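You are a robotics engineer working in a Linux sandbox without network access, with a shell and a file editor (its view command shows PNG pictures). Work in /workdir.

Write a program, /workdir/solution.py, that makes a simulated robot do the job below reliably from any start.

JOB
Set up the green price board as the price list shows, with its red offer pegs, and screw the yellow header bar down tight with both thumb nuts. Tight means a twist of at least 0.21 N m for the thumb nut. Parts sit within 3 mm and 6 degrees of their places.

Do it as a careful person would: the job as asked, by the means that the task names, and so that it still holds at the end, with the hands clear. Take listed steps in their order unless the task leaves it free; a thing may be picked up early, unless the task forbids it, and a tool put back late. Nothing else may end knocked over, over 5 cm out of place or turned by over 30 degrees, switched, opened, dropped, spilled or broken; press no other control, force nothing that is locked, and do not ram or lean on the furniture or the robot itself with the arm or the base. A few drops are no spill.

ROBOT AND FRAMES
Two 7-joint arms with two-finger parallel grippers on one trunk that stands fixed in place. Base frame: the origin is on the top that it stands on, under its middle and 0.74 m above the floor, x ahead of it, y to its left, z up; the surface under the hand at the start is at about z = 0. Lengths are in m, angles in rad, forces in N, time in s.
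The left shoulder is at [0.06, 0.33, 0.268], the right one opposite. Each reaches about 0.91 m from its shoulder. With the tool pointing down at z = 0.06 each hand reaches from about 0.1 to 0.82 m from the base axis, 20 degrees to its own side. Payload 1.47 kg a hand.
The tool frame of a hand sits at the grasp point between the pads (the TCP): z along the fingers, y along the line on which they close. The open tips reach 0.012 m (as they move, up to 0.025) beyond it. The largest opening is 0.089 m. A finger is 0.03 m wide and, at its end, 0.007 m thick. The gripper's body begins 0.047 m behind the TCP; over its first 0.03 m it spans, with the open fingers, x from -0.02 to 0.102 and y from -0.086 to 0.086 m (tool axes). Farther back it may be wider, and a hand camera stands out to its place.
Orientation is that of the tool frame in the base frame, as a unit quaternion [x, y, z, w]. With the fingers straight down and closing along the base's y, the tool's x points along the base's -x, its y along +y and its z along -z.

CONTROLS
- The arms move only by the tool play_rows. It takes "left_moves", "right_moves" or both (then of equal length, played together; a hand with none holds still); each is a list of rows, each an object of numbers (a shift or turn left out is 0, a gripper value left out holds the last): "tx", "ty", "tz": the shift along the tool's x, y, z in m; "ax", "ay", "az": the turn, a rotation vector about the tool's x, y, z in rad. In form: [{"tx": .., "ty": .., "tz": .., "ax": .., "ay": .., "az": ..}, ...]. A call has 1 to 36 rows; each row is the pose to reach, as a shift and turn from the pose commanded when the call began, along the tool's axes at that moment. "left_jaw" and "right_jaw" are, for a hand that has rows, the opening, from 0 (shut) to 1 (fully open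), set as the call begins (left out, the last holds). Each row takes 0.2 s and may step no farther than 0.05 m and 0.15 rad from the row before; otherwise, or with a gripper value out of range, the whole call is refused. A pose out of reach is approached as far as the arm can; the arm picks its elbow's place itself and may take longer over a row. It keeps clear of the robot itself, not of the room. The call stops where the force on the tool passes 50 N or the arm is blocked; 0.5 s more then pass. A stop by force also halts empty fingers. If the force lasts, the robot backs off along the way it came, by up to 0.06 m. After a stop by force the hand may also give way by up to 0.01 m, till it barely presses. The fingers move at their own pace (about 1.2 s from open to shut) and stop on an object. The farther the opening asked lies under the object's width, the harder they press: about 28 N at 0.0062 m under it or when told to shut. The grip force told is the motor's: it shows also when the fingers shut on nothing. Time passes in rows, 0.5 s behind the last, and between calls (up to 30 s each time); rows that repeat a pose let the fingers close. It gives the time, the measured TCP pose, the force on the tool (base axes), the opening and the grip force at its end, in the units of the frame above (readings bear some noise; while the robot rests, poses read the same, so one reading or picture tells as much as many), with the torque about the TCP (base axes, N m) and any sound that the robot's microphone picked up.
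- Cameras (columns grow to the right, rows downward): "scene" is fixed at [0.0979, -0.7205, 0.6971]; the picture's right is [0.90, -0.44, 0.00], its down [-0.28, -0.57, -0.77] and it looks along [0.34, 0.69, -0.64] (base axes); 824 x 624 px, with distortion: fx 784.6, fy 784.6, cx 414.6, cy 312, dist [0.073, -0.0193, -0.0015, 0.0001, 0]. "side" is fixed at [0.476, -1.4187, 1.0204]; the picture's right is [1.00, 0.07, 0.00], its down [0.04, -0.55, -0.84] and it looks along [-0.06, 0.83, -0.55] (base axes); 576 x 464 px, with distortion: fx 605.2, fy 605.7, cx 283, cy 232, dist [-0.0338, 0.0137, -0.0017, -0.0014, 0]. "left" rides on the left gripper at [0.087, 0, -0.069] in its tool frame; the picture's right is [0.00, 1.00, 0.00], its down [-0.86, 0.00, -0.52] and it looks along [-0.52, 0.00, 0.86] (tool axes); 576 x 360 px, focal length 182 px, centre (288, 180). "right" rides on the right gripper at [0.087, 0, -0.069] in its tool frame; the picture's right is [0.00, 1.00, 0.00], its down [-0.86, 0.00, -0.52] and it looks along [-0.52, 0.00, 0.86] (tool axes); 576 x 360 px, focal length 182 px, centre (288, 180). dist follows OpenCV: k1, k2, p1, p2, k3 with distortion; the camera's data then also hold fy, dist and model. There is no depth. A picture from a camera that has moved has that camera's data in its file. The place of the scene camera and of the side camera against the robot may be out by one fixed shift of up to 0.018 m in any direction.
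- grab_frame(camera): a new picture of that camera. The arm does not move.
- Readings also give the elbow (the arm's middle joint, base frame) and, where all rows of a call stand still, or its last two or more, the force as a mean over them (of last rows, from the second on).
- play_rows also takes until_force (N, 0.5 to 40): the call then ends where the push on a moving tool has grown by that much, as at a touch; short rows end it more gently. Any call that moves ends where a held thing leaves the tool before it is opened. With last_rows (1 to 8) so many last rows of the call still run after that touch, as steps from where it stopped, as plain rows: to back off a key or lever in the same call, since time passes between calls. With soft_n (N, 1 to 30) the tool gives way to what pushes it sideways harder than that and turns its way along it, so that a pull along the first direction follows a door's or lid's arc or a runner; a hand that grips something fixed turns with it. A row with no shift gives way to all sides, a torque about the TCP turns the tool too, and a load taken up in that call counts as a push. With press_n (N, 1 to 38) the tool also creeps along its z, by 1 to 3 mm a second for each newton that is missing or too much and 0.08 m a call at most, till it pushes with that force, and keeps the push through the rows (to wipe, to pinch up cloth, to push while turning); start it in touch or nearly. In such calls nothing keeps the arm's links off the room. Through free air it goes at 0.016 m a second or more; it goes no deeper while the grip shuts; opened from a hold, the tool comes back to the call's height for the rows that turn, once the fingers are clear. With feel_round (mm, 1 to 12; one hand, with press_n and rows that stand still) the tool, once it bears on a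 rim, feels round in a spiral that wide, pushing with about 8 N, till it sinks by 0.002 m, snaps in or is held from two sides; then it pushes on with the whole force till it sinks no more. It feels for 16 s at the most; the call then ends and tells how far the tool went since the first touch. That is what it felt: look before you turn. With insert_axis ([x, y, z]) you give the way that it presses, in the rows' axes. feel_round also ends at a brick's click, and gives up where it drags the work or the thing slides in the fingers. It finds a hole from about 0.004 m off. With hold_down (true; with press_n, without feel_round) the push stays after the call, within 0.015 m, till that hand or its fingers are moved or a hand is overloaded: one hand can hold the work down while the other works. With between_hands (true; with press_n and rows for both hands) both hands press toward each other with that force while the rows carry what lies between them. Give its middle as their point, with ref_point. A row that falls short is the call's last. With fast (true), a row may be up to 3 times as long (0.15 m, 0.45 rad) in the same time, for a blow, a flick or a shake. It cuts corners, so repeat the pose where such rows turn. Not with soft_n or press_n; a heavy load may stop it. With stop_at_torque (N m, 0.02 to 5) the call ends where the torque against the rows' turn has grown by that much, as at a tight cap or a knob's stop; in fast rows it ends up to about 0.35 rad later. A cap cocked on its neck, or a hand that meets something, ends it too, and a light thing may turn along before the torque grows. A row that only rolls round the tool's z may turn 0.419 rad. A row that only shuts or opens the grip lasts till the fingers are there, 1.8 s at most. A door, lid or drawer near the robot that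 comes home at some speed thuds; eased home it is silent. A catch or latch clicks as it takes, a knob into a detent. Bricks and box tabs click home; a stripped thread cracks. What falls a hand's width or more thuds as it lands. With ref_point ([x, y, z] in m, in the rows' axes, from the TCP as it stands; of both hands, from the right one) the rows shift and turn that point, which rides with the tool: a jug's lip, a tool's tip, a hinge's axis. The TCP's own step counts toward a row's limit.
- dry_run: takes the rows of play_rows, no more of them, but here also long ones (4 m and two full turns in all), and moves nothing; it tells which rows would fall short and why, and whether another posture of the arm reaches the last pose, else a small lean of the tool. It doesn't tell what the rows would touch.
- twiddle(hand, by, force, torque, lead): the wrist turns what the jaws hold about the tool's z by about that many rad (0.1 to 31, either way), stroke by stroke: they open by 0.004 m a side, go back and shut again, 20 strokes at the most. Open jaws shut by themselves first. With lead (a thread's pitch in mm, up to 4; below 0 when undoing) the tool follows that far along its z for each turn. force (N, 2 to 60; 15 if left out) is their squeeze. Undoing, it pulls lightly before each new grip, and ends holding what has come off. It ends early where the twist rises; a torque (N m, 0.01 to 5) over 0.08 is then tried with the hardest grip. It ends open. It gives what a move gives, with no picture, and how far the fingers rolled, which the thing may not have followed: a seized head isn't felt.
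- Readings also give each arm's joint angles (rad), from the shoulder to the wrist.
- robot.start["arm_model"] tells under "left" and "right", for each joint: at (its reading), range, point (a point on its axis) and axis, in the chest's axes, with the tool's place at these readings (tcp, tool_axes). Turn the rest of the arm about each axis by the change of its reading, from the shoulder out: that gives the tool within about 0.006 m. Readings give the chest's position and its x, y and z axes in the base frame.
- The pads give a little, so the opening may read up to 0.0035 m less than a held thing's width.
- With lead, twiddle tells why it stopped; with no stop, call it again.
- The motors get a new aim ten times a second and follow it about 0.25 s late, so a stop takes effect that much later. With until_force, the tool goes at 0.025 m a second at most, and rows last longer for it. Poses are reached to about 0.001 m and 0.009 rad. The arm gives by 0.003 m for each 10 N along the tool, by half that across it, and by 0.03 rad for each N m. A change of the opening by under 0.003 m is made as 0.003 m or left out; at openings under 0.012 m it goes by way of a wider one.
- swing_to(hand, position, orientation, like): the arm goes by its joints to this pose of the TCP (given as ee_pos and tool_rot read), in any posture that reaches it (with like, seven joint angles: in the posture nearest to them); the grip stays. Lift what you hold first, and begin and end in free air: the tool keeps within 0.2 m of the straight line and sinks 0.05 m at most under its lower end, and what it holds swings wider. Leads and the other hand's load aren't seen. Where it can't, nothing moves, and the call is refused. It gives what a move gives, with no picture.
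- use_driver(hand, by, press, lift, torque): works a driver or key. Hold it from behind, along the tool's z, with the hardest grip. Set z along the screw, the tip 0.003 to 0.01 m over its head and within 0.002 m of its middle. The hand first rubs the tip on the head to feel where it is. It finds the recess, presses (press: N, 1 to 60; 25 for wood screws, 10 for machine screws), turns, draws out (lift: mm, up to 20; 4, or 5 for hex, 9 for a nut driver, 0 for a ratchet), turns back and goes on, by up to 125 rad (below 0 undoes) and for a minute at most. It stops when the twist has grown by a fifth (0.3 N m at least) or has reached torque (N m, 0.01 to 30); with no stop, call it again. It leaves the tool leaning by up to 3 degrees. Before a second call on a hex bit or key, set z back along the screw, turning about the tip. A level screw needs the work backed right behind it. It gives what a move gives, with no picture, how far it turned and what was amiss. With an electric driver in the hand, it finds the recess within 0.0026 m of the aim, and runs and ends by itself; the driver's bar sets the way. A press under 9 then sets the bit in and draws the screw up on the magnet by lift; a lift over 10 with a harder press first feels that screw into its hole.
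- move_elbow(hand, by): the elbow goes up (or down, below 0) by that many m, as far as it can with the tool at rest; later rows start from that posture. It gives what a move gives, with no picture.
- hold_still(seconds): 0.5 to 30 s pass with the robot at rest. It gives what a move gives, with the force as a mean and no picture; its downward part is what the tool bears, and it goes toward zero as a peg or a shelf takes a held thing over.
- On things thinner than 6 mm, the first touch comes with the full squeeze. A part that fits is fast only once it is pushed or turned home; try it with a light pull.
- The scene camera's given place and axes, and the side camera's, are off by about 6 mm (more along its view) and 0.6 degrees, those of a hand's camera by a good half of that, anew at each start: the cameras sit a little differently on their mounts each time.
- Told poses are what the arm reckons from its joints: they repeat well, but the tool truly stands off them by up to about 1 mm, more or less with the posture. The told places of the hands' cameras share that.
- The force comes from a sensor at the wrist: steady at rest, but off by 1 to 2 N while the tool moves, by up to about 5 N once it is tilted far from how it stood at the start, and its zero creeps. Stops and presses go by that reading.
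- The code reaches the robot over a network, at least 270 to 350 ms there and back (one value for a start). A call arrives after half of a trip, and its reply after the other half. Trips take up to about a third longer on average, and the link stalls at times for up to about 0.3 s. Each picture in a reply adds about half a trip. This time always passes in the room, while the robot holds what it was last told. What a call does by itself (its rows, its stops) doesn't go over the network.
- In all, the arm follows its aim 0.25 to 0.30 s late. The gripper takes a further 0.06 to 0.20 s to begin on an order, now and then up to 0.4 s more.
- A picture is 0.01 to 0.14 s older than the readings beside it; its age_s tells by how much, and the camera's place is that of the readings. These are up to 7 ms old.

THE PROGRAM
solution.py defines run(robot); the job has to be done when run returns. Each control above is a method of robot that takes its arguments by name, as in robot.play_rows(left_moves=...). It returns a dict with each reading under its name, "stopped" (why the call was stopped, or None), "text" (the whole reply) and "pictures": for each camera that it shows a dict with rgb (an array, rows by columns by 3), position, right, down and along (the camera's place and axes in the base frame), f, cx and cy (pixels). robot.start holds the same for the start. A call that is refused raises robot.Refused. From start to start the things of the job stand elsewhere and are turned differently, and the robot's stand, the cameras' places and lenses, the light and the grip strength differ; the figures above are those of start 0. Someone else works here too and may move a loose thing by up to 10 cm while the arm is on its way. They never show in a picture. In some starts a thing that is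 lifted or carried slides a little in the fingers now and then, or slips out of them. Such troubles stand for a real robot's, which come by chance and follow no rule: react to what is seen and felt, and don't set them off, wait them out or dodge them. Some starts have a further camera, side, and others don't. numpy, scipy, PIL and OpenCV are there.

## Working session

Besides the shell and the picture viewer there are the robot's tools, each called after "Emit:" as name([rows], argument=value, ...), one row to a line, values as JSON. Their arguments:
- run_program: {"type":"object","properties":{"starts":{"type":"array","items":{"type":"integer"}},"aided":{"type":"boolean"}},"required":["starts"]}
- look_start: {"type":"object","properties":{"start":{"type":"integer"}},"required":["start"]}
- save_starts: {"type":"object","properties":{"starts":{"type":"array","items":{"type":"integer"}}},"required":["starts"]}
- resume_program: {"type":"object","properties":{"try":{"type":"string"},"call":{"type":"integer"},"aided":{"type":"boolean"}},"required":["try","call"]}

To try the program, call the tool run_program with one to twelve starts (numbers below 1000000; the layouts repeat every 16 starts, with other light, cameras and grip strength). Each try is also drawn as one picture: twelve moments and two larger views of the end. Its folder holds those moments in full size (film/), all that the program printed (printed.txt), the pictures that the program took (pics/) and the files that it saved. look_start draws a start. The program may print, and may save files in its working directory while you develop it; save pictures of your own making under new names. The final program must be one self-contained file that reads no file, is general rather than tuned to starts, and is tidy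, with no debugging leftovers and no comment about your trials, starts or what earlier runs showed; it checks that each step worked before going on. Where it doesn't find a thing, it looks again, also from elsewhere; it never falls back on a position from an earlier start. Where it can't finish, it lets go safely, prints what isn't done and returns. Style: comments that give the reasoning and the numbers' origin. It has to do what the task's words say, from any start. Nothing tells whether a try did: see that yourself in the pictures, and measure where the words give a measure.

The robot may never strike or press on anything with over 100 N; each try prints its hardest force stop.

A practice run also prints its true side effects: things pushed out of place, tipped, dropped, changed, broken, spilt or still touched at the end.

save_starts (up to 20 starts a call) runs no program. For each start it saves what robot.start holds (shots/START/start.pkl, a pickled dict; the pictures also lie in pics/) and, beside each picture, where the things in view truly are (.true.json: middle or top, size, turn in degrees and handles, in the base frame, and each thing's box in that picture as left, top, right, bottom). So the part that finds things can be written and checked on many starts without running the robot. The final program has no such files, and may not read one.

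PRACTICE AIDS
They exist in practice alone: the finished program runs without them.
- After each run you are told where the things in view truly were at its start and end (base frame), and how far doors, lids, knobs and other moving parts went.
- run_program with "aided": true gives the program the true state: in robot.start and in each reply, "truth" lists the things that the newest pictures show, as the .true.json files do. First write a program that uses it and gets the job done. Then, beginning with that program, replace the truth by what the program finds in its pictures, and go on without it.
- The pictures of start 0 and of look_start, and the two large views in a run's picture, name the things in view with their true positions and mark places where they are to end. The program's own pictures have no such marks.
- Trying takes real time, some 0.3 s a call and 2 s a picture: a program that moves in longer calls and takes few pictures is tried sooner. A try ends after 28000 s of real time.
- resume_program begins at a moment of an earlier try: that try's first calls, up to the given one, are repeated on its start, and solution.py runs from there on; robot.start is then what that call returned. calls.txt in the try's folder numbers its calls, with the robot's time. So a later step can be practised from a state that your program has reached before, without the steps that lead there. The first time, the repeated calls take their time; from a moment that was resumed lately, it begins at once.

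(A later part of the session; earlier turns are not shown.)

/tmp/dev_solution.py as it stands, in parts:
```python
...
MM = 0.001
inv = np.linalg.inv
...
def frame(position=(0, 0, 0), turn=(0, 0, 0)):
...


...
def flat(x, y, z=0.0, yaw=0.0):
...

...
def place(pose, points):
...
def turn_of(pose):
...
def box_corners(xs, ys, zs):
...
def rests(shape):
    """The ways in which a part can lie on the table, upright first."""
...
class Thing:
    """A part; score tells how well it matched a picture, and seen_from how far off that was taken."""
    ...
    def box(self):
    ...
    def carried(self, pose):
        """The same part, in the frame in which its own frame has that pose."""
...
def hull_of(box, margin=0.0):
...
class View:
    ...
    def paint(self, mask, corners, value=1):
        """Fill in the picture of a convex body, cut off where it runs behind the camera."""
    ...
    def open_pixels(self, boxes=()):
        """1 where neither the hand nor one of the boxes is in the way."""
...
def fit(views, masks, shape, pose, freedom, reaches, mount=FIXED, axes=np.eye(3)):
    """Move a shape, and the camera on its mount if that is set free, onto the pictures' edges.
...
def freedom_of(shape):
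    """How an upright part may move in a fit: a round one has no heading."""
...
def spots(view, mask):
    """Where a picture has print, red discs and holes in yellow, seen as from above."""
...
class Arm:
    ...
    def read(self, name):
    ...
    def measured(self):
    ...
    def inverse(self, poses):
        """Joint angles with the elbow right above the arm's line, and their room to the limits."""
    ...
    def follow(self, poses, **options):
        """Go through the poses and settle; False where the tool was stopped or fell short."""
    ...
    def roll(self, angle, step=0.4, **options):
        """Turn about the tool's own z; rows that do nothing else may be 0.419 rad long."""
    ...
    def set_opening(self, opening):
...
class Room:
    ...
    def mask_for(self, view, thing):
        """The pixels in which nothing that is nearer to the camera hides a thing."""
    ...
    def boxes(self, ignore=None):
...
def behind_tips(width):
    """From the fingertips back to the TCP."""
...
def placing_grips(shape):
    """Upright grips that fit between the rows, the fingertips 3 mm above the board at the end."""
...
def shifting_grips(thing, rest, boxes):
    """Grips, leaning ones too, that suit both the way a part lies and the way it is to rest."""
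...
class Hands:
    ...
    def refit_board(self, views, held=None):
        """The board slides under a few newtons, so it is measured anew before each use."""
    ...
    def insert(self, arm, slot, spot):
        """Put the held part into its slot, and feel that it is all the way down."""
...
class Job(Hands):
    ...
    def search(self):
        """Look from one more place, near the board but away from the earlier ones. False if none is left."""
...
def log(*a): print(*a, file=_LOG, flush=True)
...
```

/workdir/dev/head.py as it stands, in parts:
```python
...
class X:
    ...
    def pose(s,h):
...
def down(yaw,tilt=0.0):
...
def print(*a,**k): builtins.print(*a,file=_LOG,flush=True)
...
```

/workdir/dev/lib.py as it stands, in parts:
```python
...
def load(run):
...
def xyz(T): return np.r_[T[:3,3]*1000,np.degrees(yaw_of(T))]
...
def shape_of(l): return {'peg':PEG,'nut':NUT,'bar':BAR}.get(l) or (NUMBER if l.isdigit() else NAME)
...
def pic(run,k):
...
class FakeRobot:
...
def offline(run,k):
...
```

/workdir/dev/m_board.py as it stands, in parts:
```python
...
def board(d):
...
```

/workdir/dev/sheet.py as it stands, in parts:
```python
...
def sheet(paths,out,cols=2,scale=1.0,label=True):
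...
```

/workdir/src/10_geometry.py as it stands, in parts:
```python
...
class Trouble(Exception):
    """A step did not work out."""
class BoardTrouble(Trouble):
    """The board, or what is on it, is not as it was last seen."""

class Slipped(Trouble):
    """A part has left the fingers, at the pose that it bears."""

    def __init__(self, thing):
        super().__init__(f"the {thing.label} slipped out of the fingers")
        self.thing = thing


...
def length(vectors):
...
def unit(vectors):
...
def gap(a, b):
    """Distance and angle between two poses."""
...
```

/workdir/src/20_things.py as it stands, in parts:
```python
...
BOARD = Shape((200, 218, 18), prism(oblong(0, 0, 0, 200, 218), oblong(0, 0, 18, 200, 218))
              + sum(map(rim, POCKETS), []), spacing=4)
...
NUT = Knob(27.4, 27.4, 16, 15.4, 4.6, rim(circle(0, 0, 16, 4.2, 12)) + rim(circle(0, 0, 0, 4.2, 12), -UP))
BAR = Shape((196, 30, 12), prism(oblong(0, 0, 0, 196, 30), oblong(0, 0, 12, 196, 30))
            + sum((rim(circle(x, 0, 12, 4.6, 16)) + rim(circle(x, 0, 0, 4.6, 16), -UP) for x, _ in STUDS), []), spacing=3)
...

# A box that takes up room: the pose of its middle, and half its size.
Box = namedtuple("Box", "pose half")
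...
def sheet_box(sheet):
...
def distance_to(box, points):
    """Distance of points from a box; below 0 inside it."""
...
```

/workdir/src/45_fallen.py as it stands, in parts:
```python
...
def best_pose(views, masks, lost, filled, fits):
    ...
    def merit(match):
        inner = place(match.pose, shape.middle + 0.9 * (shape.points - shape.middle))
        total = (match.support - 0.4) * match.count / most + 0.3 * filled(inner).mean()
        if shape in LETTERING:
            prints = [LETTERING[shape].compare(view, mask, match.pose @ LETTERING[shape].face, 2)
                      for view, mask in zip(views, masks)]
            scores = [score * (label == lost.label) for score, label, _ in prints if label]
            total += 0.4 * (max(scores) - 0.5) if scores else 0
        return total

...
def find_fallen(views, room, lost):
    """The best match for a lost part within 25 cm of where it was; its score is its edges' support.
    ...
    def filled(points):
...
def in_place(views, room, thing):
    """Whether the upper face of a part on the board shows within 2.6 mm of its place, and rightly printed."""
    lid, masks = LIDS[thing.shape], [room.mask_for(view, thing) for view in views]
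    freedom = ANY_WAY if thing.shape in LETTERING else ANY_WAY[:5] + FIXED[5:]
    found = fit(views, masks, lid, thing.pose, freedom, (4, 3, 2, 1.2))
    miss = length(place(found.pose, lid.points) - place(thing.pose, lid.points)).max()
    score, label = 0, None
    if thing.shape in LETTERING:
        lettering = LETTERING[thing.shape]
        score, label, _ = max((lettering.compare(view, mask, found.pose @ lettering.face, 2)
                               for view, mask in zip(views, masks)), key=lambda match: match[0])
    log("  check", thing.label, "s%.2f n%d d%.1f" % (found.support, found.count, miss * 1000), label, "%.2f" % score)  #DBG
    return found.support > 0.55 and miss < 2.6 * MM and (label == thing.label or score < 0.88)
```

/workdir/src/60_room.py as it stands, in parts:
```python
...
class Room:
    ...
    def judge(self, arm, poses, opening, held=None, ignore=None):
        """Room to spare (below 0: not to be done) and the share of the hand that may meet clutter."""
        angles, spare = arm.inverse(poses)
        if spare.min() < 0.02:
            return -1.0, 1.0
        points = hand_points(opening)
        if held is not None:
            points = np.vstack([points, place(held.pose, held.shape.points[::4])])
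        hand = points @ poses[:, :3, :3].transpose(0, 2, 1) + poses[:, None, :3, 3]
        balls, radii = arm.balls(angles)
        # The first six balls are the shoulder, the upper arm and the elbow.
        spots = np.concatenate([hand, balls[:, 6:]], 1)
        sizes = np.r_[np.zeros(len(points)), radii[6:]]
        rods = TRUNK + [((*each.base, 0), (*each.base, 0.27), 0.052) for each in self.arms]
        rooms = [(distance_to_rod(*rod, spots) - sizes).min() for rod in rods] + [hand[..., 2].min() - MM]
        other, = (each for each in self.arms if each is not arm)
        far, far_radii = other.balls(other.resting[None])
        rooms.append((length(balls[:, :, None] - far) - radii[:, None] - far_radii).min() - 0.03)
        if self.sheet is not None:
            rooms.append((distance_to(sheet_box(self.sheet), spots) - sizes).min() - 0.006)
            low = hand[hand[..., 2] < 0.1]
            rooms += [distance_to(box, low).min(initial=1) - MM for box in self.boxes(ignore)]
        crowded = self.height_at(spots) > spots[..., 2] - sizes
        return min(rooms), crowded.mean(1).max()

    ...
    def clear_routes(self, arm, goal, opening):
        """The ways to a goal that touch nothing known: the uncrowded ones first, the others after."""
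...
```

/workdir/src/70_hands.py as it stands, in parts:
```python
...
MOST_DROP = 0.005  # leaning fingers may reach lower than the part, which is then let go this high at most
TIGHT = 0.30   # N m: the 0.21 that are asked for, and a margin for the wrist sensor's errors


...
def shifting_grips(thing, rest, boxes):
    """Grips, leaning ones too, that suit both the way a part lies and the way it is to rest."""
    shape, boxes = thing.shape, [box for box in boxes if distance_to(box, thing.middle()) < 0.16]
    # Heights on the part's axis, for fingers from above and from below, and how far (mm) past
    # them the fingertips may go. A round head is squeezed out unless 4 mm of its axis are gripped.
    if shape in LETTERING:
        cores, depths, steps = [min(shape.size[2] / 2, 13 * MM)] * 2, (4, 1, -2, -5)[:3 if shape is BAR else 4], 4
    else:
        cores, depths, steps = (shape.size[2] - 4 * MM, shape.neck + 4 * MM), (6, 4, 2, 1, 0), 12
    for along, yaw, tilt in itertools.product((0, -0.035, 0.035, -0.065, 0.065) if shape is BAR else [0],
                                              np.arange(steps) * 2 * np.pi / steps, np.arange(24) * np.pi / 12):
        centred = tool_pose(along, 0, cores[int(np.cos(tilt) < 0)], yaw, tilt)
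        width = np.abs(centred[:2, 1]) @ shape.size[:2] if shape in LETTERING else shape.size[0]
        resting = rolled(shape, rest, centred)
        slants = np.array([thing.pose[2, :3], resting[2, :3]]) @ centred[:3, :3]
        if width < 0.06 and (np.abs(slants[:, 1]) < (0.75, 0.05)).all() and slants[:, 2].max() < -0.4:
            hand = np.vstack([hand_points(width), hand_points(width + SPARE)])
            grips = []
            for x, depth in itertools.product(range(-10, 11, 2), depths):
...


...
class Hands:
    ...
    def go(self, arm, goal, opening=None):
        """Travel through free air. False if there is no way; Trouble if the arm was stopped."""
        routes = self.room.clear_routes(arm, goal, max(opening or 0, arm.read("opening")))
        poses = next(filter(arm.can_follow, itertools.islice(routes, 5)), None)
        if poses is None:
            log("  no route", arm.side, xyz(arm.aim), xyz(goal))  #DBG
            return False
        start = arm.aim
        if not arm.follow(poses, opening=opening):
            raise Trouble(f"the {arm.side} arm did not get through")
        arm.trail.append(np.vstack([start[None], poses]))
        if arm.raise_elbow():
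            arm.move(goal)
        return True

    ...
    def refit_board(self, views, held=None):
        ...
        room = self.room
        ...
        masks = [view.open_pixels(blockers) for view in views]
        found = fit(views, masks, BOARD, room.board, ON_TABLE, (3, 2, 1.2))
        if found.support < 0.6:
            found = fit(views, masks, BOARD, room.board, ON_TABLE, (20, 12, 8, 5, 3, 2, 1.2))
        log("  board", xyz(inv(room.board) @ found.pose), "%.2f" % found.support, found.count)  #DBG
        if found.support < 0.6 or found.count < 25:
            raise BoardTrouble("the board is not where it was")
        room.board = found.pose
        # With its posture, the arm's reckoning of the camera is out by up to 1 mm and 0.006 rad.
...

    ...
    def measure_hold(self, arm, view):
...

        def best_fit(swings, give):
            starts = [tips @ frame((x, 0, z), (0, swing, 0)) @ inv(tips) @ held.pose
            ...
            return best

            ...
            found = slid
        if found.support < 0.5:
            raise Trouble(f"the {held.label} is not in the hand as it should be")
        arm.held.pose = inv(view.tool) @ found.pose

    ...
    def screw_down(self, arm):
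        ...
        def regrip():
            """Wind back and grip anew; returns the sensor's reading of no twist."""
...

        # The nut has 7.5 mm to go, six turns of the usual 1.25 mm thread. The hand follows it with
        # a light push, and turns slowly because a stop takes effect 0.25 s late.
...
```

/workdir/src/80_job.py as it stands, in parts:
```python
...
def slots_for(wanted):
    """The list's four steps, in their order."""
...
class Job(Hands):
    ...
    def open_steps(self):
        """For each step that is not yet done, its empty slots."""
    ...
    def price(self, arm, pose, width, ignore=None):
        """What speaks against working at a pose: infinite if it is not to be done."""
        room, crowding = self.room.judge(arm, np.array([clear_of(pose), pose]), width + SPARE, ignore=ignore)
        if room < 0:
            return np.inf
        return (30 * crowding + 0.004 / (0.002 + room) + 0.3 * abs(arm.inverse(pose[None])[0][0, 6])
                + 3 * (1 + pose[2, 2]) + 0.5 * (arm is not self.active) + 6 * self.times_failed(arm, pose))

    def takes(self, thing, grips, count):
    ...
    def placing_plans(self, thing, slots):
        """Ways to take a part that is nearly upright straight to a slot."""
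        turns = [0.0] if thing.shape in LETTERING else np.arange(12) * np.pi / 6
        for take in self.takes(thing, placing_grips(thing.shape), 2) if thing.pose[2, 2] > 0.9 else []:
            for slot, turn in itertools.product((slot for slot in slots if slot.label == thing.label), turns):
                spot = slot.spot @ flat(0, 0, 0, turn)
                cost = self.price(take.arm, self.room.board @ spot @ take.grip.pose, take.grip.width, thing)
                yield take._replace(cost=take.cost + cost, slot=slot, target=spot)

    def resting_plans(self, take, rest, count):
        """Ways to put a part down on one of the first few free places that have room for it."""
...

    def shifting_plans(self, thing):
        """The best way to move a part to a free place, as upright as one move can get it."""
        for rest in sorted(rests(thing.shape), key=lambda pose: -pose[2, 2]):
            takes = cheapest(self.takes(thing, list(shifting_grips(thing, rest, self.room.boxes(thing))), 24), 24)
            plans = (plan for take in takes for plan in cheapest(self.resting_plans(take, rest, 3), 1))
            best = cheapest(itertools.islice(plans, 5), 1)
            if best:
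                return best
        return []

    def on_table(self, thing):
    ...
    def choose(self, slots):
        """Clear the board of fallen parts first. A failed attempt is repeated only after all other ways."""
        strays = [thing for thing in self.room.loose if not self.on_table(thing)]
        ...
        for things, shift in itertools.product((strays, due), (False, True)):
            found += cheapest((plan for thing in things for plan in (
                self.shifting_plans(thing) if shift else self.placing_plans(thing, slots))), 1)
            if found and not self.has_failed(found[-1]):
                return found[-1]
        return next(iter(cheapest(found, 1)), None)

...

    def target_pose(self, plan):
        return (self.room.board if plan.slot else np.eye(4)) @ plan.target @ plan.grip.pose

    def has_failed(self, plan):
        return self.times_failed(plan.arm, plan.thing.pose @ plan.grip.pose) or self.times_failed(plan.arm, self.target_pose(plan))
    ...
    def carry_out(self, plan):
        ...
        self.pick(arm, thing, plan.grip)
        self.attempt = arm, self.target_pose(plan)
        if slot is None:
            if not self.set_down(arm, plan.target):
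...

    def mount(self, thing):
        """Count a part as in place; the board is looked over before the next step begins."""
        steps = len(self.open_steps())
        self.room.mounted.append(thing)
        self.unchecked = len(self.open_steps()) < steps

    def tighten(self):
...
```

```bash
cd /workdir; cp /tmp/dev_solution.py solution.py; cat > dev/t_hold.py <<'E'
import sys,re; sys.path.insert(0,'/workdir/dev')
from lib import *
out=[]
for d in sorted(glob.glob('/workdir/runs/02[3-7]*')):
  run=d.split('/')[-1]
  try: n=pic(run,None)
  except Exception: continue
  L=open(d+'/log.txt').read()
  for k in range(n):
    if not pic.__globals__['_C'][run][k]['held']: continue
    v=pic(run,k); p=v.p
    m=re.search(r'#%d  board.*\n  in hand (.*)\n((?:  SLID\n|  SWUNG\n)?)((?:  press .*\n|  stopped.*\n|  feel.*\n|TROUBLE.*\n)*)'%k,L)
    if not m: continue
    sh=shape_of(p['held'][0]); H=p['held'][1]; held=Thing(p['held'][0],sh,v.tool@H)
    masks=[v.open_pixels()]; v.paint(masks[0],hull_of(held.box(),10*MM)); A=v.tool[:3,:3]; tips=v.tool@inv(behind_tips(v.opening))
    def F(x,z,sw,fr): 
        f=fit([v],masks,sh,tips@frame((x,0,z),(0,sw,0))@inv(tips)@held.pose,fr,(3,2,1.2),axes=A); return f.support,((inv(v.tool)@f.pose-H)[:3,3]*1000),(turn_of(f.pose@inv(held.pose))@A)[1]*57.3
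    yaw=freedom_of(sh)[5]; e=1e-6
    h0=F(0,0,0,(.01,.01,e,e,e,yaw)); h1=max((F(0,z,0,(e,.002,.01,e,e,yaw)) for z in (0,.003,.006,.009)),key=lambda f:f[0])
    h2=max((F(x,0,0,(.01,.01,e,e,e,yaw)) for x in (-.01,-.005,.005,.01)),key=lambda f:f[0])
    h3=max((F(x,z,s,(.01,.001,.01,.003,.2,.01)) for x,z,s in box_corners((-.005,0,.005),(0,.005),(-.3,-.15,.15,.3))),key=lambda f:f[0])
    res=[eval(x) for x in re.findall(r'(?:press|feel) (\[.*?\])',m.group(3))]
    out.append((run,k,held.label,h0,h1,h2,h3,m.group(2).strip(),m.group(1),res))
pickle.dump(out,open('/workdir/dev/hold.pkl','wb')); print(len(out))
E
time python dev/t_hold.py; cat > dev/t_hold2.py <<'E'
import pickle,numpy as np
O=pickle.load(open('/workdir/dev/hold.pkl','rb'))
kind=lambda l:'digit' if l.isdigit() else l if l in('peg','nut','bar') else 'name'
for K in ('digit','name','peg','nut','bar'):
    o=[x for x in O if kind(x[2])==K]; dx=np.array([x[3][1][0] for x in o]); dz=np.array([x[4][1][2] for x in o]); s=np.array([x[3][0] for x in o])
    print(K,len(o),'dx',np.percentile(dx,[5,25,50,75,95]).round(1),'dz',np.percentile(dz,[5,25,50,75,95]).round(1),'s',np.percentile(s,[0,5,50]).round(2),'swing gain',np.percentile([x[6][0]-max(x[3][0],x[4][0]) for x in o],[50,90,100]).round(2))
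for r,k,l,h0,h1,h2,h3,tag,txt,res in O:
    if abs(h0[1][0])>1.5 or abs(h1[1][2])>1.8 or tag or h0[0]<.55 or h2[0]>h0[0]+.05 or (res and res[-1][2]<-1.5): print(r[:3],r[9:],k,l,'| flat %.2f %.1f | slid %.2f %.1f | moved %.2f %.1f | swung %.2f %.0f'%(h0[0],h0[1][0],h1[0],h1[1][2],h2[0],h2[1][0],h3[0],h3[2]),tag,[x[:3] for x in res][-2:])
E
python dev/t_hold2.py
```

```text
213
digit 125 dx [-0.9 -0.6 -0.3 -0.1  1.1] dz [-0.5 -0.2 -0.   0.3  2.8] s [0.49 0.64 0.87] swing gain [0.05 0.17 0.25]
name 40 dx [-0.9 -0.6 -0.3 -0.1  0.3] dz [-0.7 -0.4 -0.2  0.1  0.5] s [0.64 0.73 0.86] swing gain [-0.02  0.09  0.19]
peg 25 dx [-1.1 -0.8 -0.6 -0.4  0.2] dz [-0.9 -0.5 -0.2  0.5  7.6] s [0.57 0.6  0.7 ] swing gain [0.09 0.16 0.2 ]
nut 16 dx [-0.7 -0.1  0.   0.4  0.6] dz [-0.7 -0.1  0.1  0.4  0.6] s [0.75 0.76 0.92] swing gain [0.02 0.1  0.14]
bar 7 dx [-0.3 -0.1 -0.1  0.1  0.2] dz [-0.8 -0.6 -0.4  0.1  1.6] s [0.54 0.63 0.86] swing gain [-0.29 -0.22 -0.2 ]
024 40 20 7 | flat 0.49 1.2 | slid 0.72 2.9 | moved 0.55 3.8 | swung 0.94 -1  [[1.0, 0.7, -3.7], [0.2, 0.2, -3.5]]
024 40 21 7 | flat 0.68 1.4 | slid 0.77 1.9 | moved 0.56 -10.5 | swung 0.89 -0  [[3.2, 1.2, -3.9], [1.4, 0.6, -3.7]]
024 40 22 7 | flat 0.64 -0.5 | slid 0.58 0.3 | moved 0.63 -2.8 | swung 0.85 7  [[2.9, 0.9, -3.6], [-0.1, 0.6, -3.8]]
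024 40 23 7 | flat 0.64 0.8 | slid 0.68 1.0 | moved 0.61 -3.5 | swung 0.90 5  [[3.5, 1.0, -4.0], [3.0, 1.1, -3.8]]
025 21 33 7 | flat 0.75 -0.4 | slid 0.94 1.1 | moved 0.81 -1.4 | swung 0.95 -1  [[0.3, -0.1, -0.2]]
025 21 59 peg | flat 0.69 -0.5 | slid 0.67 -0.3 | moved 0.64 3.9 | swung 0.85 -39 SLID [[0.2, 0.3, 1.4]]
025 21 64 peg | flat 0.67 0.2 | slid 0.71 0.2 | moved 0.61 3.2 | swung 0.83 5 SLID [[-0.0, 0.3, 1.6]]
025 21 91 nut | flat 0.91 0.4 | slid 0.93 0.4 | moved 0.54 -9.5 | swung 0.95 -2 SLID [[-0.7, 0.0, 1.2]]
025 23 39 0 | flat 0.77 1.0 | slid 0.85 3.3 | moved 0.78 3.6 | swung 0.93 -1 SLID [[-0.1, -0.3, -0.1]]
025 23 42 softener | flat 0.73 -0.3 | slid 0.72 -0.2 | moved 0.41 -2.7 | swung 0.92 -1  [[-1.1, -0.8, -29.4], [2.5, -1.1, -29.1]]
025 23 45 softener | flat 0.78 -0.4 | slid 0.78 -0.4 | moved 0.62 4.2 | swung 0.71 7  [[-0.6, -0.1, -28.7], [-1.3, 2.9, -28.9]]
025 23 48 softener | flat 0.93 -0.4 | slid 0.84 -0.3 | moved 0.59 5.2 | swung 0.75 -7  [[-2.3, 0.7, -29.0], [0.1, 0.9, -28.9]]
025 23 51 softener | flat 0.81 0.4 | slid 0.82 0.5 | moved 0.53 5.0 | swung 0.81 -2  [[-0.4, 0.0, -28.9], [0.2, 2.6, -28.7]]
025 23 54 softener | flat 0.78 -0.2 | slid 0.77 -0.1 | moved 0.53 -2.5 | swung 0.97 -0  [[2.2, 1.0, -29.0], [1.6, -2.0, -28.8]]
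025 23 57 softener | flat 0.84 -0.1 | slid 0.81 -0.1 | moved 0.57 9.3 | swung 0.78 7  [[-0.5, 0.1, -28.7], [-0.4, 3.1, -28.7]]
025 23 63 peg | flat 0.84 -0.6 | slid 0.79 -0.5 | moved 0.52 -10.2 | swung 0.83 1 SLID [[-0.2, 0.3, 2.5]]
025 23 66 peg | flat 0.88 -0.9 | slid 0.79 -0.7 | moved 0.50 10.1 | swung 0.81 1 SLID [[-0.2, 0.9, -3.9], [-1.9, -0.5, 3.1]]
026 19 27 pine | flat 0.98 -0.7 | slid 0.88 -0.7 | moved 0.91 -1.2 | swung 1.00 -1  [[1.9, -1.4, -35.6], [0.4, 0.9, -35.5]]
026 22 21 4 | flat 0.62 2.3 | slid 0.85 2.7 | moved 0.70 2.8 | swung 0.96 -1 SLID [[-0.9, -0.5, 0.5]]
026 22 27 7 | flat 0.58 2.2 | slid 0.83 2.8 | moved 0.86 2.6 | swung 0.99 -1 SLID [[0.1, -0.3, -0.1]]
026 25 19 1 | flat 0.89 -0.6 | slid 0.84 -0.5 | moved 0.99 -0.8 | swung 0.96 -1  [[0.0, -0.4, 0.1]]
026 26 17 9 | flat 0.80 0.0 | slid 0.83 0.1 | moved 0.87 -0.9 | swung 0.96 -1  [[-0.0, -0.2, -0.1]]
027 48 36 drink mix | flat 0.64 1.5 | slid 0.91 3.5 | moved 0.60 4.7 | swung 0.75 -5 SLID [[-0.2, 0.1, -0.8]]
027 48 59 peg | flat 0.57 -0.0 | slid 0.78 0.7 | moved 0.62 3.6 | swung 0.80 -18 SLID []
027 49 17 pine | flat 0.91 -1.6 | slid 0.66 0.7 | moved 0.67 -2.7 | swung 0.81 -2  [[-0.1, -0.5, 0.2]]
027 49 21 4 | flat 0.88 -0.8 | slid 0.85 -0.3 | moved 0.96 -1.0 | swung 0.94 -0  [[0.3, 0.1, -0.0]]
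027 49 59 bar | flat 0.54 -0.3 | slid 0.98 2.1 | moved 0.59 4.3 | swung 0.60 9  [[0.3, -1.4, -2.4], [-0.3, -0.0, -1.9]]
027 50 15 3 | flat 0.87 -0.5 | slid 0.70 3.1 | moved 0.52 -8.0 | swung 0.90 -0  [[-0.9, 0.1, -0.0]]
027 51 48 peg | flat 0.60 -0.1 | slid 0.71 9.3 | moved 0.55 10.3 | swung 0.72 14 SLID []
027 51 51 peg | flat 0.60 -0.5 | slid 0.62 9.4 | moved 0.62 -4.8 | swung 0.82 -13 SLID []
027 51 54 peg | flat 0.61 -0.7 | slid 0.61 0.4 | moved 0.59 -10.8 | swung 0.76 -13 SWUNG []
027 51 79 peg | flat 0.64 0.1 | slid 0.70 0.5 | moved 0.71 11.1 | swung 0.80 -19 SLID []
027 52 48 peg | flat 0.62 -1.0 | slid 0.72 0.1 | moved 0.73 4.9 | swung 0.78 -15 SWUNG []
027 52 57 peg | flat 0.71 -1.2 | slid 0.75 0.1 | moved 0.79 -1.5 | swung 0.89 -38  [[0.6, 0.3, 0.2]]
027 53 17 7 | flat 0.74 -0.1 | slid 0.68 0.3 | moved 0.59 -4.3 | swung 0.99 -3  [[0.5, -0.0, -1.8]]
027 53 29 2 | flat 0.53 1.7 | slid 0.75 4.3 | moved 0.69 4.1 | swung 0.97 -2 SLID [[0.4, 0.3, 0.6]]
027 54 65 peg | flat 0.66 -0.7 | slid 0.73 -0.2 | moved 0.71 -1.4 | swung 0.88 -17  [[0.5, -0.9, 0.0]]
027 55 18 3 | flat 0.66 1.9 | slid 0.81 3.7 | moved 0.79 4.5 | swung 0.97 -2 SLID [[0.3, 0.3, -0.1]]
027 55 26 0 | flat 0.93 -0.2 | slid 0.81 0.0 | moved 0.47 9.5 | swung 0.96 -2  [[1.0, -0.1, -2.8], [-0.7, 1.0, -3.2]]
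027 55 27 0 | flat 0.72 1.7 | slid 0.96 2.9 | moved 0.56 3.5 | swung 0.97 -2 SLID [[-0.1, -0.2, -0.1]]
real	1m48.431s
user	1m31.668s
sys	0m15.908s
```

```bash
cd /workdir; sed -n 1,60p src/40_find.py; cat > dev/t_nut.py <<'E'
import sys,re; sys.path.insert(0,'/workdir/dev')
from lib import *
for s in (48,49,53,54,55):
    run='027_start%d'%s; n=pic(run,None); L=open('/workdir/runs/%s/log.txt'%run).read()
    ks=[int(k) for k in re.findall(r'#(\d+)',re.findall(r'((?:#\d+)+)  board',L)[-1])]
    views=[pic(run,k) for k in ks]; p=views[-1].p
    J=Job(FakeRobot(s)); R=J.room; R.board,R.sheet=p['board'],p['sheet']; R.mounted=[Thing(l,shape_of(l),T) for l,T in p['mounted']]
    J.refit_board(views)
    for t in R.mounted:
        if t.shape in (NUT,BAR,PEG):
            th=t.carried(R.board); masks=[R.mask_for(v,th) for v in views]
            f=fit(views,masks,LIDS[t.shape],th.pose,ANY_WAY if t.shape is BAR else ANY_WAY[:5]+FIXED[5:],(4,3,2,1.2)); d=inv(th.pose)@f.pose
            print(s,len(views),t.label,'%.2f'%f.support,f.count,(place(d,UP*t.shape.size[2])-UP*t.shape.size[2])*1000,np.degrees(turn_of(d)))
E
python dev/t_nut.py
```

```text
PRINT_CELL = 1.25 * MM


class Lettering:
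    """The prints that one shape can bear, on the face whose pose in the shape's frame is given."""

    def __init__(self, face, columns, rows, labels, least):
        self.face, self.window, self.labels, self.least = face, (rows, columns), list(labels) * 2, least
        inks = {}
        for names, text in PRINTS.items():
            lines = [row.split("|")[1:-1] for row in text.strip().split("\n")]
            for name, art in zip(names, zip(*lines)):
                inks[name] = np.float32([[" .+#".index(mark) for mark in row] for row in art])
        papers = []
        # Each print is kept sharp and blurred; else a far 9 or 0 would look most like an 8.
        for blur, label in itertools.product((0.8, 1.6), labels):
            margins = [((size - part) // 2,) * 2 for size, part in zip(self.window, inks[label].shape)]
            papers.append(-cv2.GaussianBlur(np.pad(inks[label], margins), (0, 0), blur))
        self.papers = self.patterns(np.array(papers))

    def patterns(self, patches):
        patches = patches.reshape(-1, np.prod(self.window))
        return unit(patches - patches.mean(1, keepdims=True))

    def compare(self, view, mask, face, slack=1, scale=1.0):
        """The best matching print within slack cells of a face: correlation, label and shift."""
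        rows, columns = (np.arange(size + 2 * slack) - (size - 1) / 2 - slack for size in self.window)
        cell = PRINT_CELL * scale
        uv = view.project(place(face, grid(-rows, columns, [0.0])[:, :, 0][..., [1, 0, 2]] * cell))
        patch, seen = pixels(view.smooth(cell, face[:3, 3]), uv), pixels(mask, uv, 0) > 0
        if seen.mean() < 0.7 or unit(view.eye - face[:3, 3]) @ face[:3, 2] < 0.3:
            return 0.0, None, np.zeros(3)
        patch[~seen] = np.median(patch[seen])
        windows = np.lib.stride_tricks.sliding_window_view(patch, self.window)
        scores = self.patterns(windows) @ self.papers.T
        best, label = np.unravel_index(scores.argmax(), scores.shape)
        down, right = np.array(divmod(best, 2 * slack + 1)) - slack
        return scores.max(), self.labels[label], np.array([right, -down, 0]) * cell


# The last number is the least correlation that counts: between those of true and of chance matches.
LETTERING = {NUMBER: Lettering(SLOPE, 18, 24, "0123456789", 0.88),
             NAME: Lettering(SLOPE, 42, 24, ("pine", "softener", "drink mix"), 0.74),
             BAR: Lettering(frame((0, 0, 12 * MM)), 96, 20, ["bar"], 0.78)}


def freedom_of(shape):
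    """How an upright part may move in a fit: a round one has no heading."""
    return ON_TABLE if shape in LETTERING else ON_TABLE[:5] + FIXED[5:]


def guess_block(view, mask, shape, point):
    """Turn a block about a spot of print until its face matches: correlation and pose."""
    lettering, pose = LETTERING[shape], flat(*point[:2])
    for yaws, slack in ((np.radians(np.arange(0, 360, 15)), 4), (np.radians([-8, -4, 0, 4, 8]), 1)):
        trials = [pose @ flat(0, 0, 0, yaw) for yaw in yaws]
        matches = [lettering.compare(view, mask, trial @ SLOPE, slack) for trial in trials]
        best = np.argmax([match[0] for match in matches])
        score, _, shift = matches[best]
  board [ 0.21  0.36  0.   -0.06] 0.91 522
48 4 peg 0.85 93 [ 0.07 -0.32 -0.31] [-3.9   0.38  0.01]
48 4 peg 0.79 62 [-0.47 -0.23 -0.3 ] [-7.37  1.65 -0.08]
48 4 bar 0.85 727 [0.52 0.21 0.38] [0.49 0.49 0.25]
48 4 nut 0.73 90 [-0.06  0.07 -0.39] [ 0.37  0.33 -0.  ]
48 4 nut 0.81 75 [-0.3  -0.33  0.31] [ 1.97 -2.72  0.02]
  board [-0.16 -0.61  0.   -0.03] 0.92 720
49 5 peg 0.87 94 [-0.06 -0.05 -0.38] [-3.86  2.29 -0.02]
49 5 peg 0.86 111 [-0.21 -0.14 -0.11] [ 1.    2.63 -0.01]
49 5 bar 0.75 969 [0.11 0.24 0.29] [ 1.14  0.05 -0.4 ]
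49 5 nut 0.80 101 [-0.19  0.26 -0.7 ] [ 1.09 -0.83 -0.  ]
49 5 nut 0.72 121 [ 0.16  0.29 -0.44] [ 0.07 -0.32 -0.  ]
  board [0.07 0.07 0.   0.11] 0.87 574
53 4 peg 0.82 72 [ 0.21 -0.27 -0.05] [ 3.08  3.15 -0.01]
53 4 peg 0.87 82 [-0.45  0.49  0.03] [ 5.88  0.23 -0.06]
53 4 bar 0.91 631 [-0.52  0.78 -0.2 ] [ 0.35 -0.24  0.05]
53 4 nut 0.64 44 [ 0.04  0.09 -1.21] [ 1.12 -2.33  0.03]
53 4 nut 0.94 50 [ 0.07  0.24 -0.78] [ 0.98 -2.1   0.02]
  board [ 0.55 -0.02  0.   -0.05] 0.85 503
54 4 peg 0.92 72 [ 0.22 -0.19  0.4 ] [ 2.26  1.79 -0.02]
54 4 peg 0.92 73 [-0.09 -0.56  0.16] [ 1.28  3.93 -0.  ]
54 4 bar 0.90 679 [-0.1   1.08 -0.56] [ 0.44 -0.17 -0.1 ]
54 4 nut 0.79 96 [-0.03 -0.08 -0.28] [ 1.35 -0.92  0.  ]
54 4 nut 0.95 19 [-1.05 -0.14 -0.24] [ 0.71 -1.57  0.  ]
  board [ 0.48 -0.03  0.   -0.3 ] 0.82 573
55 4 peg 0.86 72 [-0.08 -0.06  0.18] [ 8.36 -0.66 -0.08]
55 4 peg 0.94 79 [-0.24 -0.21  0.41] [ 5.56 -0.25 -0.06]
55 4 bar 0.88 670 [-0.63  0.53 -0.29] [ 1.32 -0.43 -0.63]
55 4 nut 0.68 93 [ 0.16  0.54 -1.35] [-0.71 -2.03 -0.03]
55 4 nut 0.90 20 [ 0.12  0.7  -1.03] [-0.7  -0.95 -0.05]
```

```bash
cd /workdir; python - <<'E'
import re
def sub(f,a,b):
    s=open('src/'+f).read(); assert s.count(a)==1,(f,a,s.count(a)); open('src/'+f,'w').write(s.replace(a,b))
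sub('45_fallen.py','ANY_WAY[:5] + FIXED[5:]','ANY_WAY[:3] + FIXED[3:]')
# wall
sub('20_things.py','''# A box that takes up room''','''# The list stands on a plate 0.2 m deep at the table's far edge, and behind that is the wall.
WALL_BEHIND_LIST = 0.21

# A box that takes up room''')
sub('60_room.py','''            rooms.append((distance_to(sheet_box(self.sheet), spots) - sizes).min() - 0.006)
''','''            rooms.append((distance_to(sheet_box(self.sheet), spots) - sizes).min() - 0.006)
            rooms.append(self.sheet[0, 3] + WALL_BEHIND_LIST - (spots[..., 0] + sizes).max())
''')
# go
sub('70_hands.py','''        routes = self.room.clear_routes(arm, goal, max(opening or 0, arm.read("opening")))
        poses = next(filter(arm.can_follow, itertools.islice(routes, 5)), None)
        if poses is None:
            log("  no route", arm.side, xyz(arm.aim), xyz(goal))  #DBG
            return False
        start = arm.aim
        if not arm.follow(poses, opening=opening):
            raise Trouble(f"the {arm.side} arm did not get through")
        arm.trail.append(np.vstack([start[None], poses]))
''','''        if opening is not None and opening < arm.read("opening") - 0.01:
            arm.set_opening(opening)
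        span = max(opening or 0, arm.read("opening"))
        poses = next(filter(arm.can_follow, itertools.islice(self.room.clear_routes(arm, goal, span), 5)), None)
        if poses is None:
            log("  no route", arm.side, xyz(arm.aim), xyz(goal))  #DBG
            return False
        # Where the pictures have not shown the air to be free, the hand feels its way.
        crowded = [self.room.judge(arm, pose[None], span, arm.held)[1] > 0 for pose in poses]
        if any(crowded): log("  crowded", sum(crowded), len(crowded))  #DBG
        for wary, stretch in itertools.groupby(zip(crowded, poses), key=lambda each: each[0]):
            way = np.array([arm.aim] + [pose for _, pose in stretch])
            if not arm.follow(way[1:], opening=opening, **{"until_force": 10} if wary else {}):
                arm.follow(way[:length(way[:, :3, 3] - arm.aim[:3, 3]).argmin() + 1][::-1])
                raise Blocked(f"the {arm.side} arm did not get through")
            arm.trail.append(way)
''')
sub('10_geometry.py','''class Slipped(Trouble):''','''class Blocked(Trouble):
    """An arm has met something on its way, and has backed off."""


class Slipped(Trouble):''')
sub('70_hands.py','''False if there is no way; Trouble if the arm was stopped."""''','''False if there is no way."""''')
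# hold
s=open('src/70_hands.py').read()
a=s.index('        def best_fit(swings, give):'); b=s.index('        if found.support < 0.5:\n            raise Trouble(f"the {held.label} is not in')
s=s[:a]+'''        def best_fit(shifts, slides, swings, freedom):
            starts = [tips @ frame((x, 0, z), (0, swing, 0)) @ inv(tips) @ held.pose
                      for x, z, swing in box_corners(shifts, slides, swings)]
            best = max((fit([view], masks, held.shape, pose, freedom, (4, 3, 2, 1.2), axes=view.tool[:3, :3])
                        for pose in starts), key=lambda each: each.support)
            if len(shifts) > 1:
                # Judged by its size alone, a part shows 1 % farther from the camera than it is.
                best.pose[:3, 3] += 0.01 * (view.eye - best.pose[:3, 3])
            return best

        # One picture tells depth and tilt poorly, so a slide or a swing is believed only if it is
        # plain, or if the part would else have had to move sideways. A knob's outline fits many
        # poses; but it is held on its axis, so all it can do is slide straight down.
        found = fit([view], masks, held.shape, held.pose, freedom_of(held.shape), (3, 2, 1.2))
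        doubt = 0.08 if gap(found.pose, held.pose)[0] < 1.5 * MM else -0.1
        if isinstance(held.shape, Knob):
            slid = swung = best_fit([0], (0, 0.003, 0.006), [0], (1e-6, 0.001, 0.01) + FIXED[3:])
        else:
            slid, swung = (best_fit((-0.005, 0, 0.005), (0, 0.005, 0.01), swings, (0.01, 0.001, 0.01, 0.003, give, 0.01))
                           for swings, give in (([0], 0.01), ((-0.3, -0.15, 0.15, 0.3), 0.2)))
        log("  in hand", *[x for f in (found, slid, swung) for x in ((inv(view.tool) @ f.pose - arm.held.pose)[:3, 3] * 1000, "%.1f" % ((turn_of(f.pose @ inv(held.pose)) @ view.tool[:3, :3])[1] * 57.3), "%.2f |" % f.support)])  #DBG
        slide = held.pose[2, 3] - slid.pose[2, 3]
        if swung.support > max(found.support, slid.support) + 0.15 and swung.pose[:3, 2] @ held.pose[:3, 2] < np.cos(0.05):
            log("  SWUNG")  #DBG
            found = swung
        elif slid.support > found.support + doubt and (1.2 * MM < slide < 7.5 * MM or found.support < 0.5):
            log("  SLID")  #DBG
            found = slid
'''+s[b:]
open('src/70_hands.py','w').write(s)
# board refit
sub('70_hands.py','''        if found.support < 0.6 or found.count < 25:
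            raise BoardTrouble("the board is not where it was")
''','''        if found.support < 0.6:
            raise BoardTrouble("the board is not where it was")
''')
sub('70_hands.py','''        found = fit(views, masks, BOARD, room.board, ON_TABLE, (3, 2, 1.2))
        if found.support < 0.6:
''','''        found = fit(views, masks, BOARD, room.board, ON_TABLE, (3, 2, 1.2))
        if found.count < 25 and len(views) == 1:
            return  # too little of it shows to know better
        if found.support < 0.6:
''')
sub('80_job.py','''                cost = self.price(take.arm, self.room.board @ spot @ take.grip.pose, take.grip.width, thing)
''','''                pose = spot @ take.grip.pose
                # The camera sits on the tool's x side; from outside it sees most of the board's edges.
                cost = (self.price(take.arm, self.room.board @ pose, take.grip.width, thing)
                        + 0.5 * (1 - pose[:2, 0] @ unit(spot[:2, 3])))
''')
# tightening
sub('70_hands.py','''TIGHT = 0.30   # N m: the 0.21 that are asked for, and a margin for the wrist sensor's errors
''','''
# The twists (N m) to try for, one after the other. The first has a wide margin over the 0.21 that
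# are asked for, but a weak grip slips over the nut's corners from about 0.25 on.
TWISTS = (0.30, 0.27, 0.24, 0.22)
''')
s=open('src/70_hands.py').read()
a=s.index('        # The nut has 7.5 mm to go')
s=s[:a]+'''        def twist_up_to(wanted):
            """Turn by small steps over two of the nut's twelve corners; returns the greatest twist."""
            zero, most = regrip(), 0
            twists = []  #DBG
            for _ in range(30):
                arm.roll(0.04)
                most = max(most, arm.read("ft_torque")[2] - zero)
                twists.append(round(arm.read("ft_torque")[2] - zero, 2))  #DBG
                if most >= wanted:
                    break
            log("  tight" if most >= wanted else "  not tight", wanted, twists, xyz(arm.measured()))  #DBG
            return most

        # The nut has 7.5 mm to go, six turns of the usual 1.25 mm thread. The hand follows it with
        # a light push, and turns slowly because a stop takes effect 0.25 s late.
        wanted = list(TWISTS)
        for _ in range(int(9 * 2 * np.pi / (forth - back)) + 2 + len(TWISTS)):
            regrip()
            free = arm.roll(forth - back, 0.12, press_n=2, stop_at_torque=0.12)
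            log("  stroke", xyz(arm.measured()), arm.read("ft_torque"), arm.read("opening"), arm.read("finger_force"))  #DBG
            twist = 0 if free else twist_up_to(wanted[0])
            if twist >= wanted[0]:
                return
            if twist > 0.18:
                wanted = wanted[1:] or wanted
        raise Trouble("the nut does not come tight")
'''
open('src/70_hands.py','w').write(s)
sub('70_hands.py','(0, -0.035, 0.035, -0.065, 0.065) if shape is BAR','(0, -0.035, 0.035, -0.065, 0.065, -0.09, 0.09) if shape is BAR')
# job
sub('80_job.py','''        self.unchecked = len(self.open_steps()) < steps
''','''        self.unchecked = len(self.open_steps()) < steps or thing.shape is NUT
''')
sub('80_job.py','''        """Count a part as in place; the board is looked over before the next step begins."""''','''        """Count a part as in place. The board is looked over after each step, and after each nut."""''')
E
grep -n "failures\|has_failed\|times_failed" src/*.py
```

```text
src/80_job.py:46:        self.failures = []      # attempts that did not work out
src/80_job.py:194:                + 3 * (1 + pose[2, 2]) + 0.5 * (arm is not self.active) + 6 * self.times_failed(arm, pose))
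src/80_job.py:249:            if found and not self.has_failed(found[-1]):
src/80_job.py:258:    def has_failed(self, plan):
src/80_job.py:259:        return self.times_failed(plan.arm, plan.thing.pose @ plan.grip.pose) or self.times_failed(plan.arm, self.target_pose(plan))
src/80_job.py:261:    def times_failed(self, arm, pose):
src/80_job.py:262:        return sum(arm is other and np.less(gap(pose, failed), (0.01, 0.2)).all() for other, failed in self.failures)
src/80_job.py:381:                self.failures.append(self.attempt)
```

```bash
cd /workdir; python - <<'E'
def sub(f,a,b):
    s=open('src/'+f).read(); assert s.count(a)==1,(f,a,s.count(a)); open('src/'+f,'w').write(s.replace(a,b))
sub('80_job.py','''        if room < 0:
            return np.inf
        return (30 * crowding + 0.004 / (0.002 + room) + 0.3 * abs(arm.inverse(pose[None])[0][0, 6])
                + 3 * (1 + pose[2, 2]) + 0.5 * (arm is not self.active) + 6 * self.times_failed(arm, pose))
''','''        failures = self.times_failed(arm, pose)
        if room < 0 or failures > 3:
            return np.inf
        return (30 * crowding + 0.004 / (0.002 + room) + 0.3 * abs(arm.inverse(pose[None])[0][0, 6])
                + 3 * (1 + pose[2, 2]) + 0.5 * (arm is not self.active) + 6 * failures)

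    def times_failed(self, arm, pose):
        return sum(arm is other and np.less(gap(pose, failed), (0.01, 0.2)).all() for other, failed in self.failures)
''')
sub('80_job.py','''    def has_failed(self, plan):
        return self.times_failed(plan.arm, plan.thing.pose @ plan.grip.pose) or self.times_failed(plan.arm, self.target_pose(plan))

    def times_failed(self, arm, pose):
        return sum(arm is other and np.less(gap(pose, failed), (0.01, 0.2)).all() for other, failed in self.failures)

''','')
sub('80_job.py','''    def target_pose(self, plan):
        return (self.room.board if plan.slot else np.eye(4)) @ plan.target @ plan.grip.pose

''','')
sub('80_job.py','''        self.attempt = arm, self.target_pose(plan)
''','''        self.attempt = arm, (room.board if slot else np.eye(4)) @ plan.target @ plan.grip.pose
''')
sub('80_job.py','''        """Clear the board of fallen parts first. A failed attempt is repeated only after all other ways."""''','''        """Clear the board of fallen parts first. A grasp that has failed is repeated only after all others."""''')
sub('80_job.py','''            found += cheapest((plan for thing in things for plan in (
                self.shifting_plans(thing) if shift else self.placing_plans(thing, slots))), 1)
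            if found and not self.has_failed(found[-1]):
                return found[-1]
''','''            plans = self.shifting_plans if shift else self.placing_plans
            for plan in cheapest((plan for thing in things for plan in plans(thing, slots)), 1):
                if not self.times_failed(plan.arm, plan.thing.pose @ plan.grip.pose):
                    return plan
                found.append(plan)
''')
sub('80_job.py','''        for take in self.takes(thing, placing_grips(thing.shape), 2) if thing.pose[2, 2] > 0.9 else []:
            for slot, turn in itertools.product((slot for slot in slots if slot.label == thing.label), turns):
''','''        slots = [slot for slot in slots if slot.label == thing.label and thing.pose[2, 2] > 0.9]
        for take in self.takes(thing, placing_grips(thing.shape), 2) if slots else []:
            for slot, turn in itertools.product(slots, turns):
''')
sub('80_job.py','''    def shifting_plans(self, thing):
        """The best way to move a part to a free place, as upright as one move can get it."""
        for rest in sorted(rests(thing.shape), key=lambda pose: -pose[2, 2]):
            takes = cheapest(self.takes(thing, list(shifting_grips(thing, rest, self.room.boxes(thing))), 24), 24)
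            plans = (plan for take in takes for plan in cheapest(self.resting_plans(take, rest, 3), 1))
            best = cheapest(itertools.islice(plans, 5), 1)
            if best:
                return best
        return []
''','''    def shifting_plans(self, thing, slots):
        """The best way to move a part to a free place, as upright as one move can get it."""
        def leads_on(plan):
            return cheapest(self.placing_plans(Thing(thing.label, thing.shape, plan.target), slots), 1)

        for rest in sorted(rests(thing.shape), key=lambda pose: -pose[2, 2]):
            takes = cheapest(self.takes(thing, list(shifting_grips(thing, rest, self.room.boxes(thing))), 24), 24)
            plans = (plan for take in takes for plan in cheapest(self.resting_plans(take, rest, 3), 4))
            plans = cheapest(itertools.islice(plans, 20), 20)
            if plans:
                return [next(filter(leads_on, plans), plans[0])]
        return []
''')
sub('80_job.py','''                self.failures.append(self.attempt)
''','''                self.failures += [self.attempt] * (2 if isinstance(trouble, Blocked) else 1)
''')
sub('45_fallen.py','''        total = (match.support - 0.4) * match.count / most + 0.3 * filled(inner).mean()
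''','''        # Where nothing else tells, a part is the way up that it was.
        total = ((match.support - 0.4) * match.count / most + 0.3 * filled(inner).mean()
                 + 0.03 * match.pose[:3, 2] @ lost.pose[:3, 2])
''')
E
cat > dev/t_bar.py <<'E'
import sys; sys.path.insert(0,"/workdir/dev")
from lib import *
J=offline('027_start50',64); R=J.room
W=[('pine',NAME_X,22)]; J.steps=slots_for([]); slots=J.steps[2]
R.loose=[t for t in R.loose if t.label in('nut','6','8')]
def show(P,thing):
    t=time.time(); R.loose.append(thing); p=J.choose(slots); R.loose.remove(thing)
    print(xyz(thing.pose).round(0),'->',p and (p.arm.side,xyz(p.grip.pose).round(0),'%.2f'%p.grip.pose[2,2],'cost %.1f'%p.cost,bool(p.slot)),'%.1fs'%(time.time()-t),flush=True)
for x,y,w in [(617,-277,-8),(608.8,-222.3,-13),(630,-215,0),(630,-230,0),(630,-245,0),(600,-225,-15),(560,-260,-60),(505,-200,-90),(508,-100,-90),(680,-300,-90),(640,-250,-25)]:
    show(None,Thing('bar',BAR,flat(x/1e3,y/1e3,0,np.radians(w)),2,.2))
# the peg that fell into its hole
J=offline('027_start51',58); vs=[pic('027_start51',k) for k in range(55,59)]
lost=Thing('peg',PEG,flat(.192,-.0776,.02)); f=find_fallen(vs,J.room,lost); print(f.score,xyz(f.pose),f.pose[2,:3])
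E
python dev/t_bar.py
```

```text
[ 617. -277.    0.   -8.] -> ('right', array([  0.,   0.,  28., 180.]), '-1.00', 'cost 5.0', True) 0.1s
[ 609. -222.    0.  -13.] -> None 5.5s
[ 630. -215.    0.   -0.] -> None 5.5s
[ 630. -230.    0.   -0.] -> ('right', array([-92.,   0.,  30., 180.]), '-0.97', 'cost 10.2', False) 6.7s
[ 630. -245.    0.   -0.] -> ('right', array([-90.,   0.,  30., 180.]), '-1.00', 'cost 7.6', False) 6.6s
[ 600. -225.    0.  -15.] -> ('right', array([-103.,    0.,   31.,   -0.]), '-0.71', 'cost 10.7', False) 6.3s
[ 560. -260.    0.  -60.] -> ('right', array([ 0.,  0., 28., -0.]), '-1.00', 'cost 4.4', True) 0.1s
[ 505. -200.    0.  -90.] -> ('left', array([ 35.,   0.,  30., 180.]), '-1.00', 'cost 4.3', False) 5.7s
[ 508. -100.    0.  -90.] -> None 5.8s
[ 680. -300.    0.  -90.] -> None 5.3s
[ 640. -250.    0.  -25.] -> ('right', array([ 0.,  0., 28., -0.]), '-1.00', 'cost 6.2', True) 0.1s
0.7592592592592593 [193.59 -85.25  11.36 124.26] [-0.04 -0.    1.  ]
```

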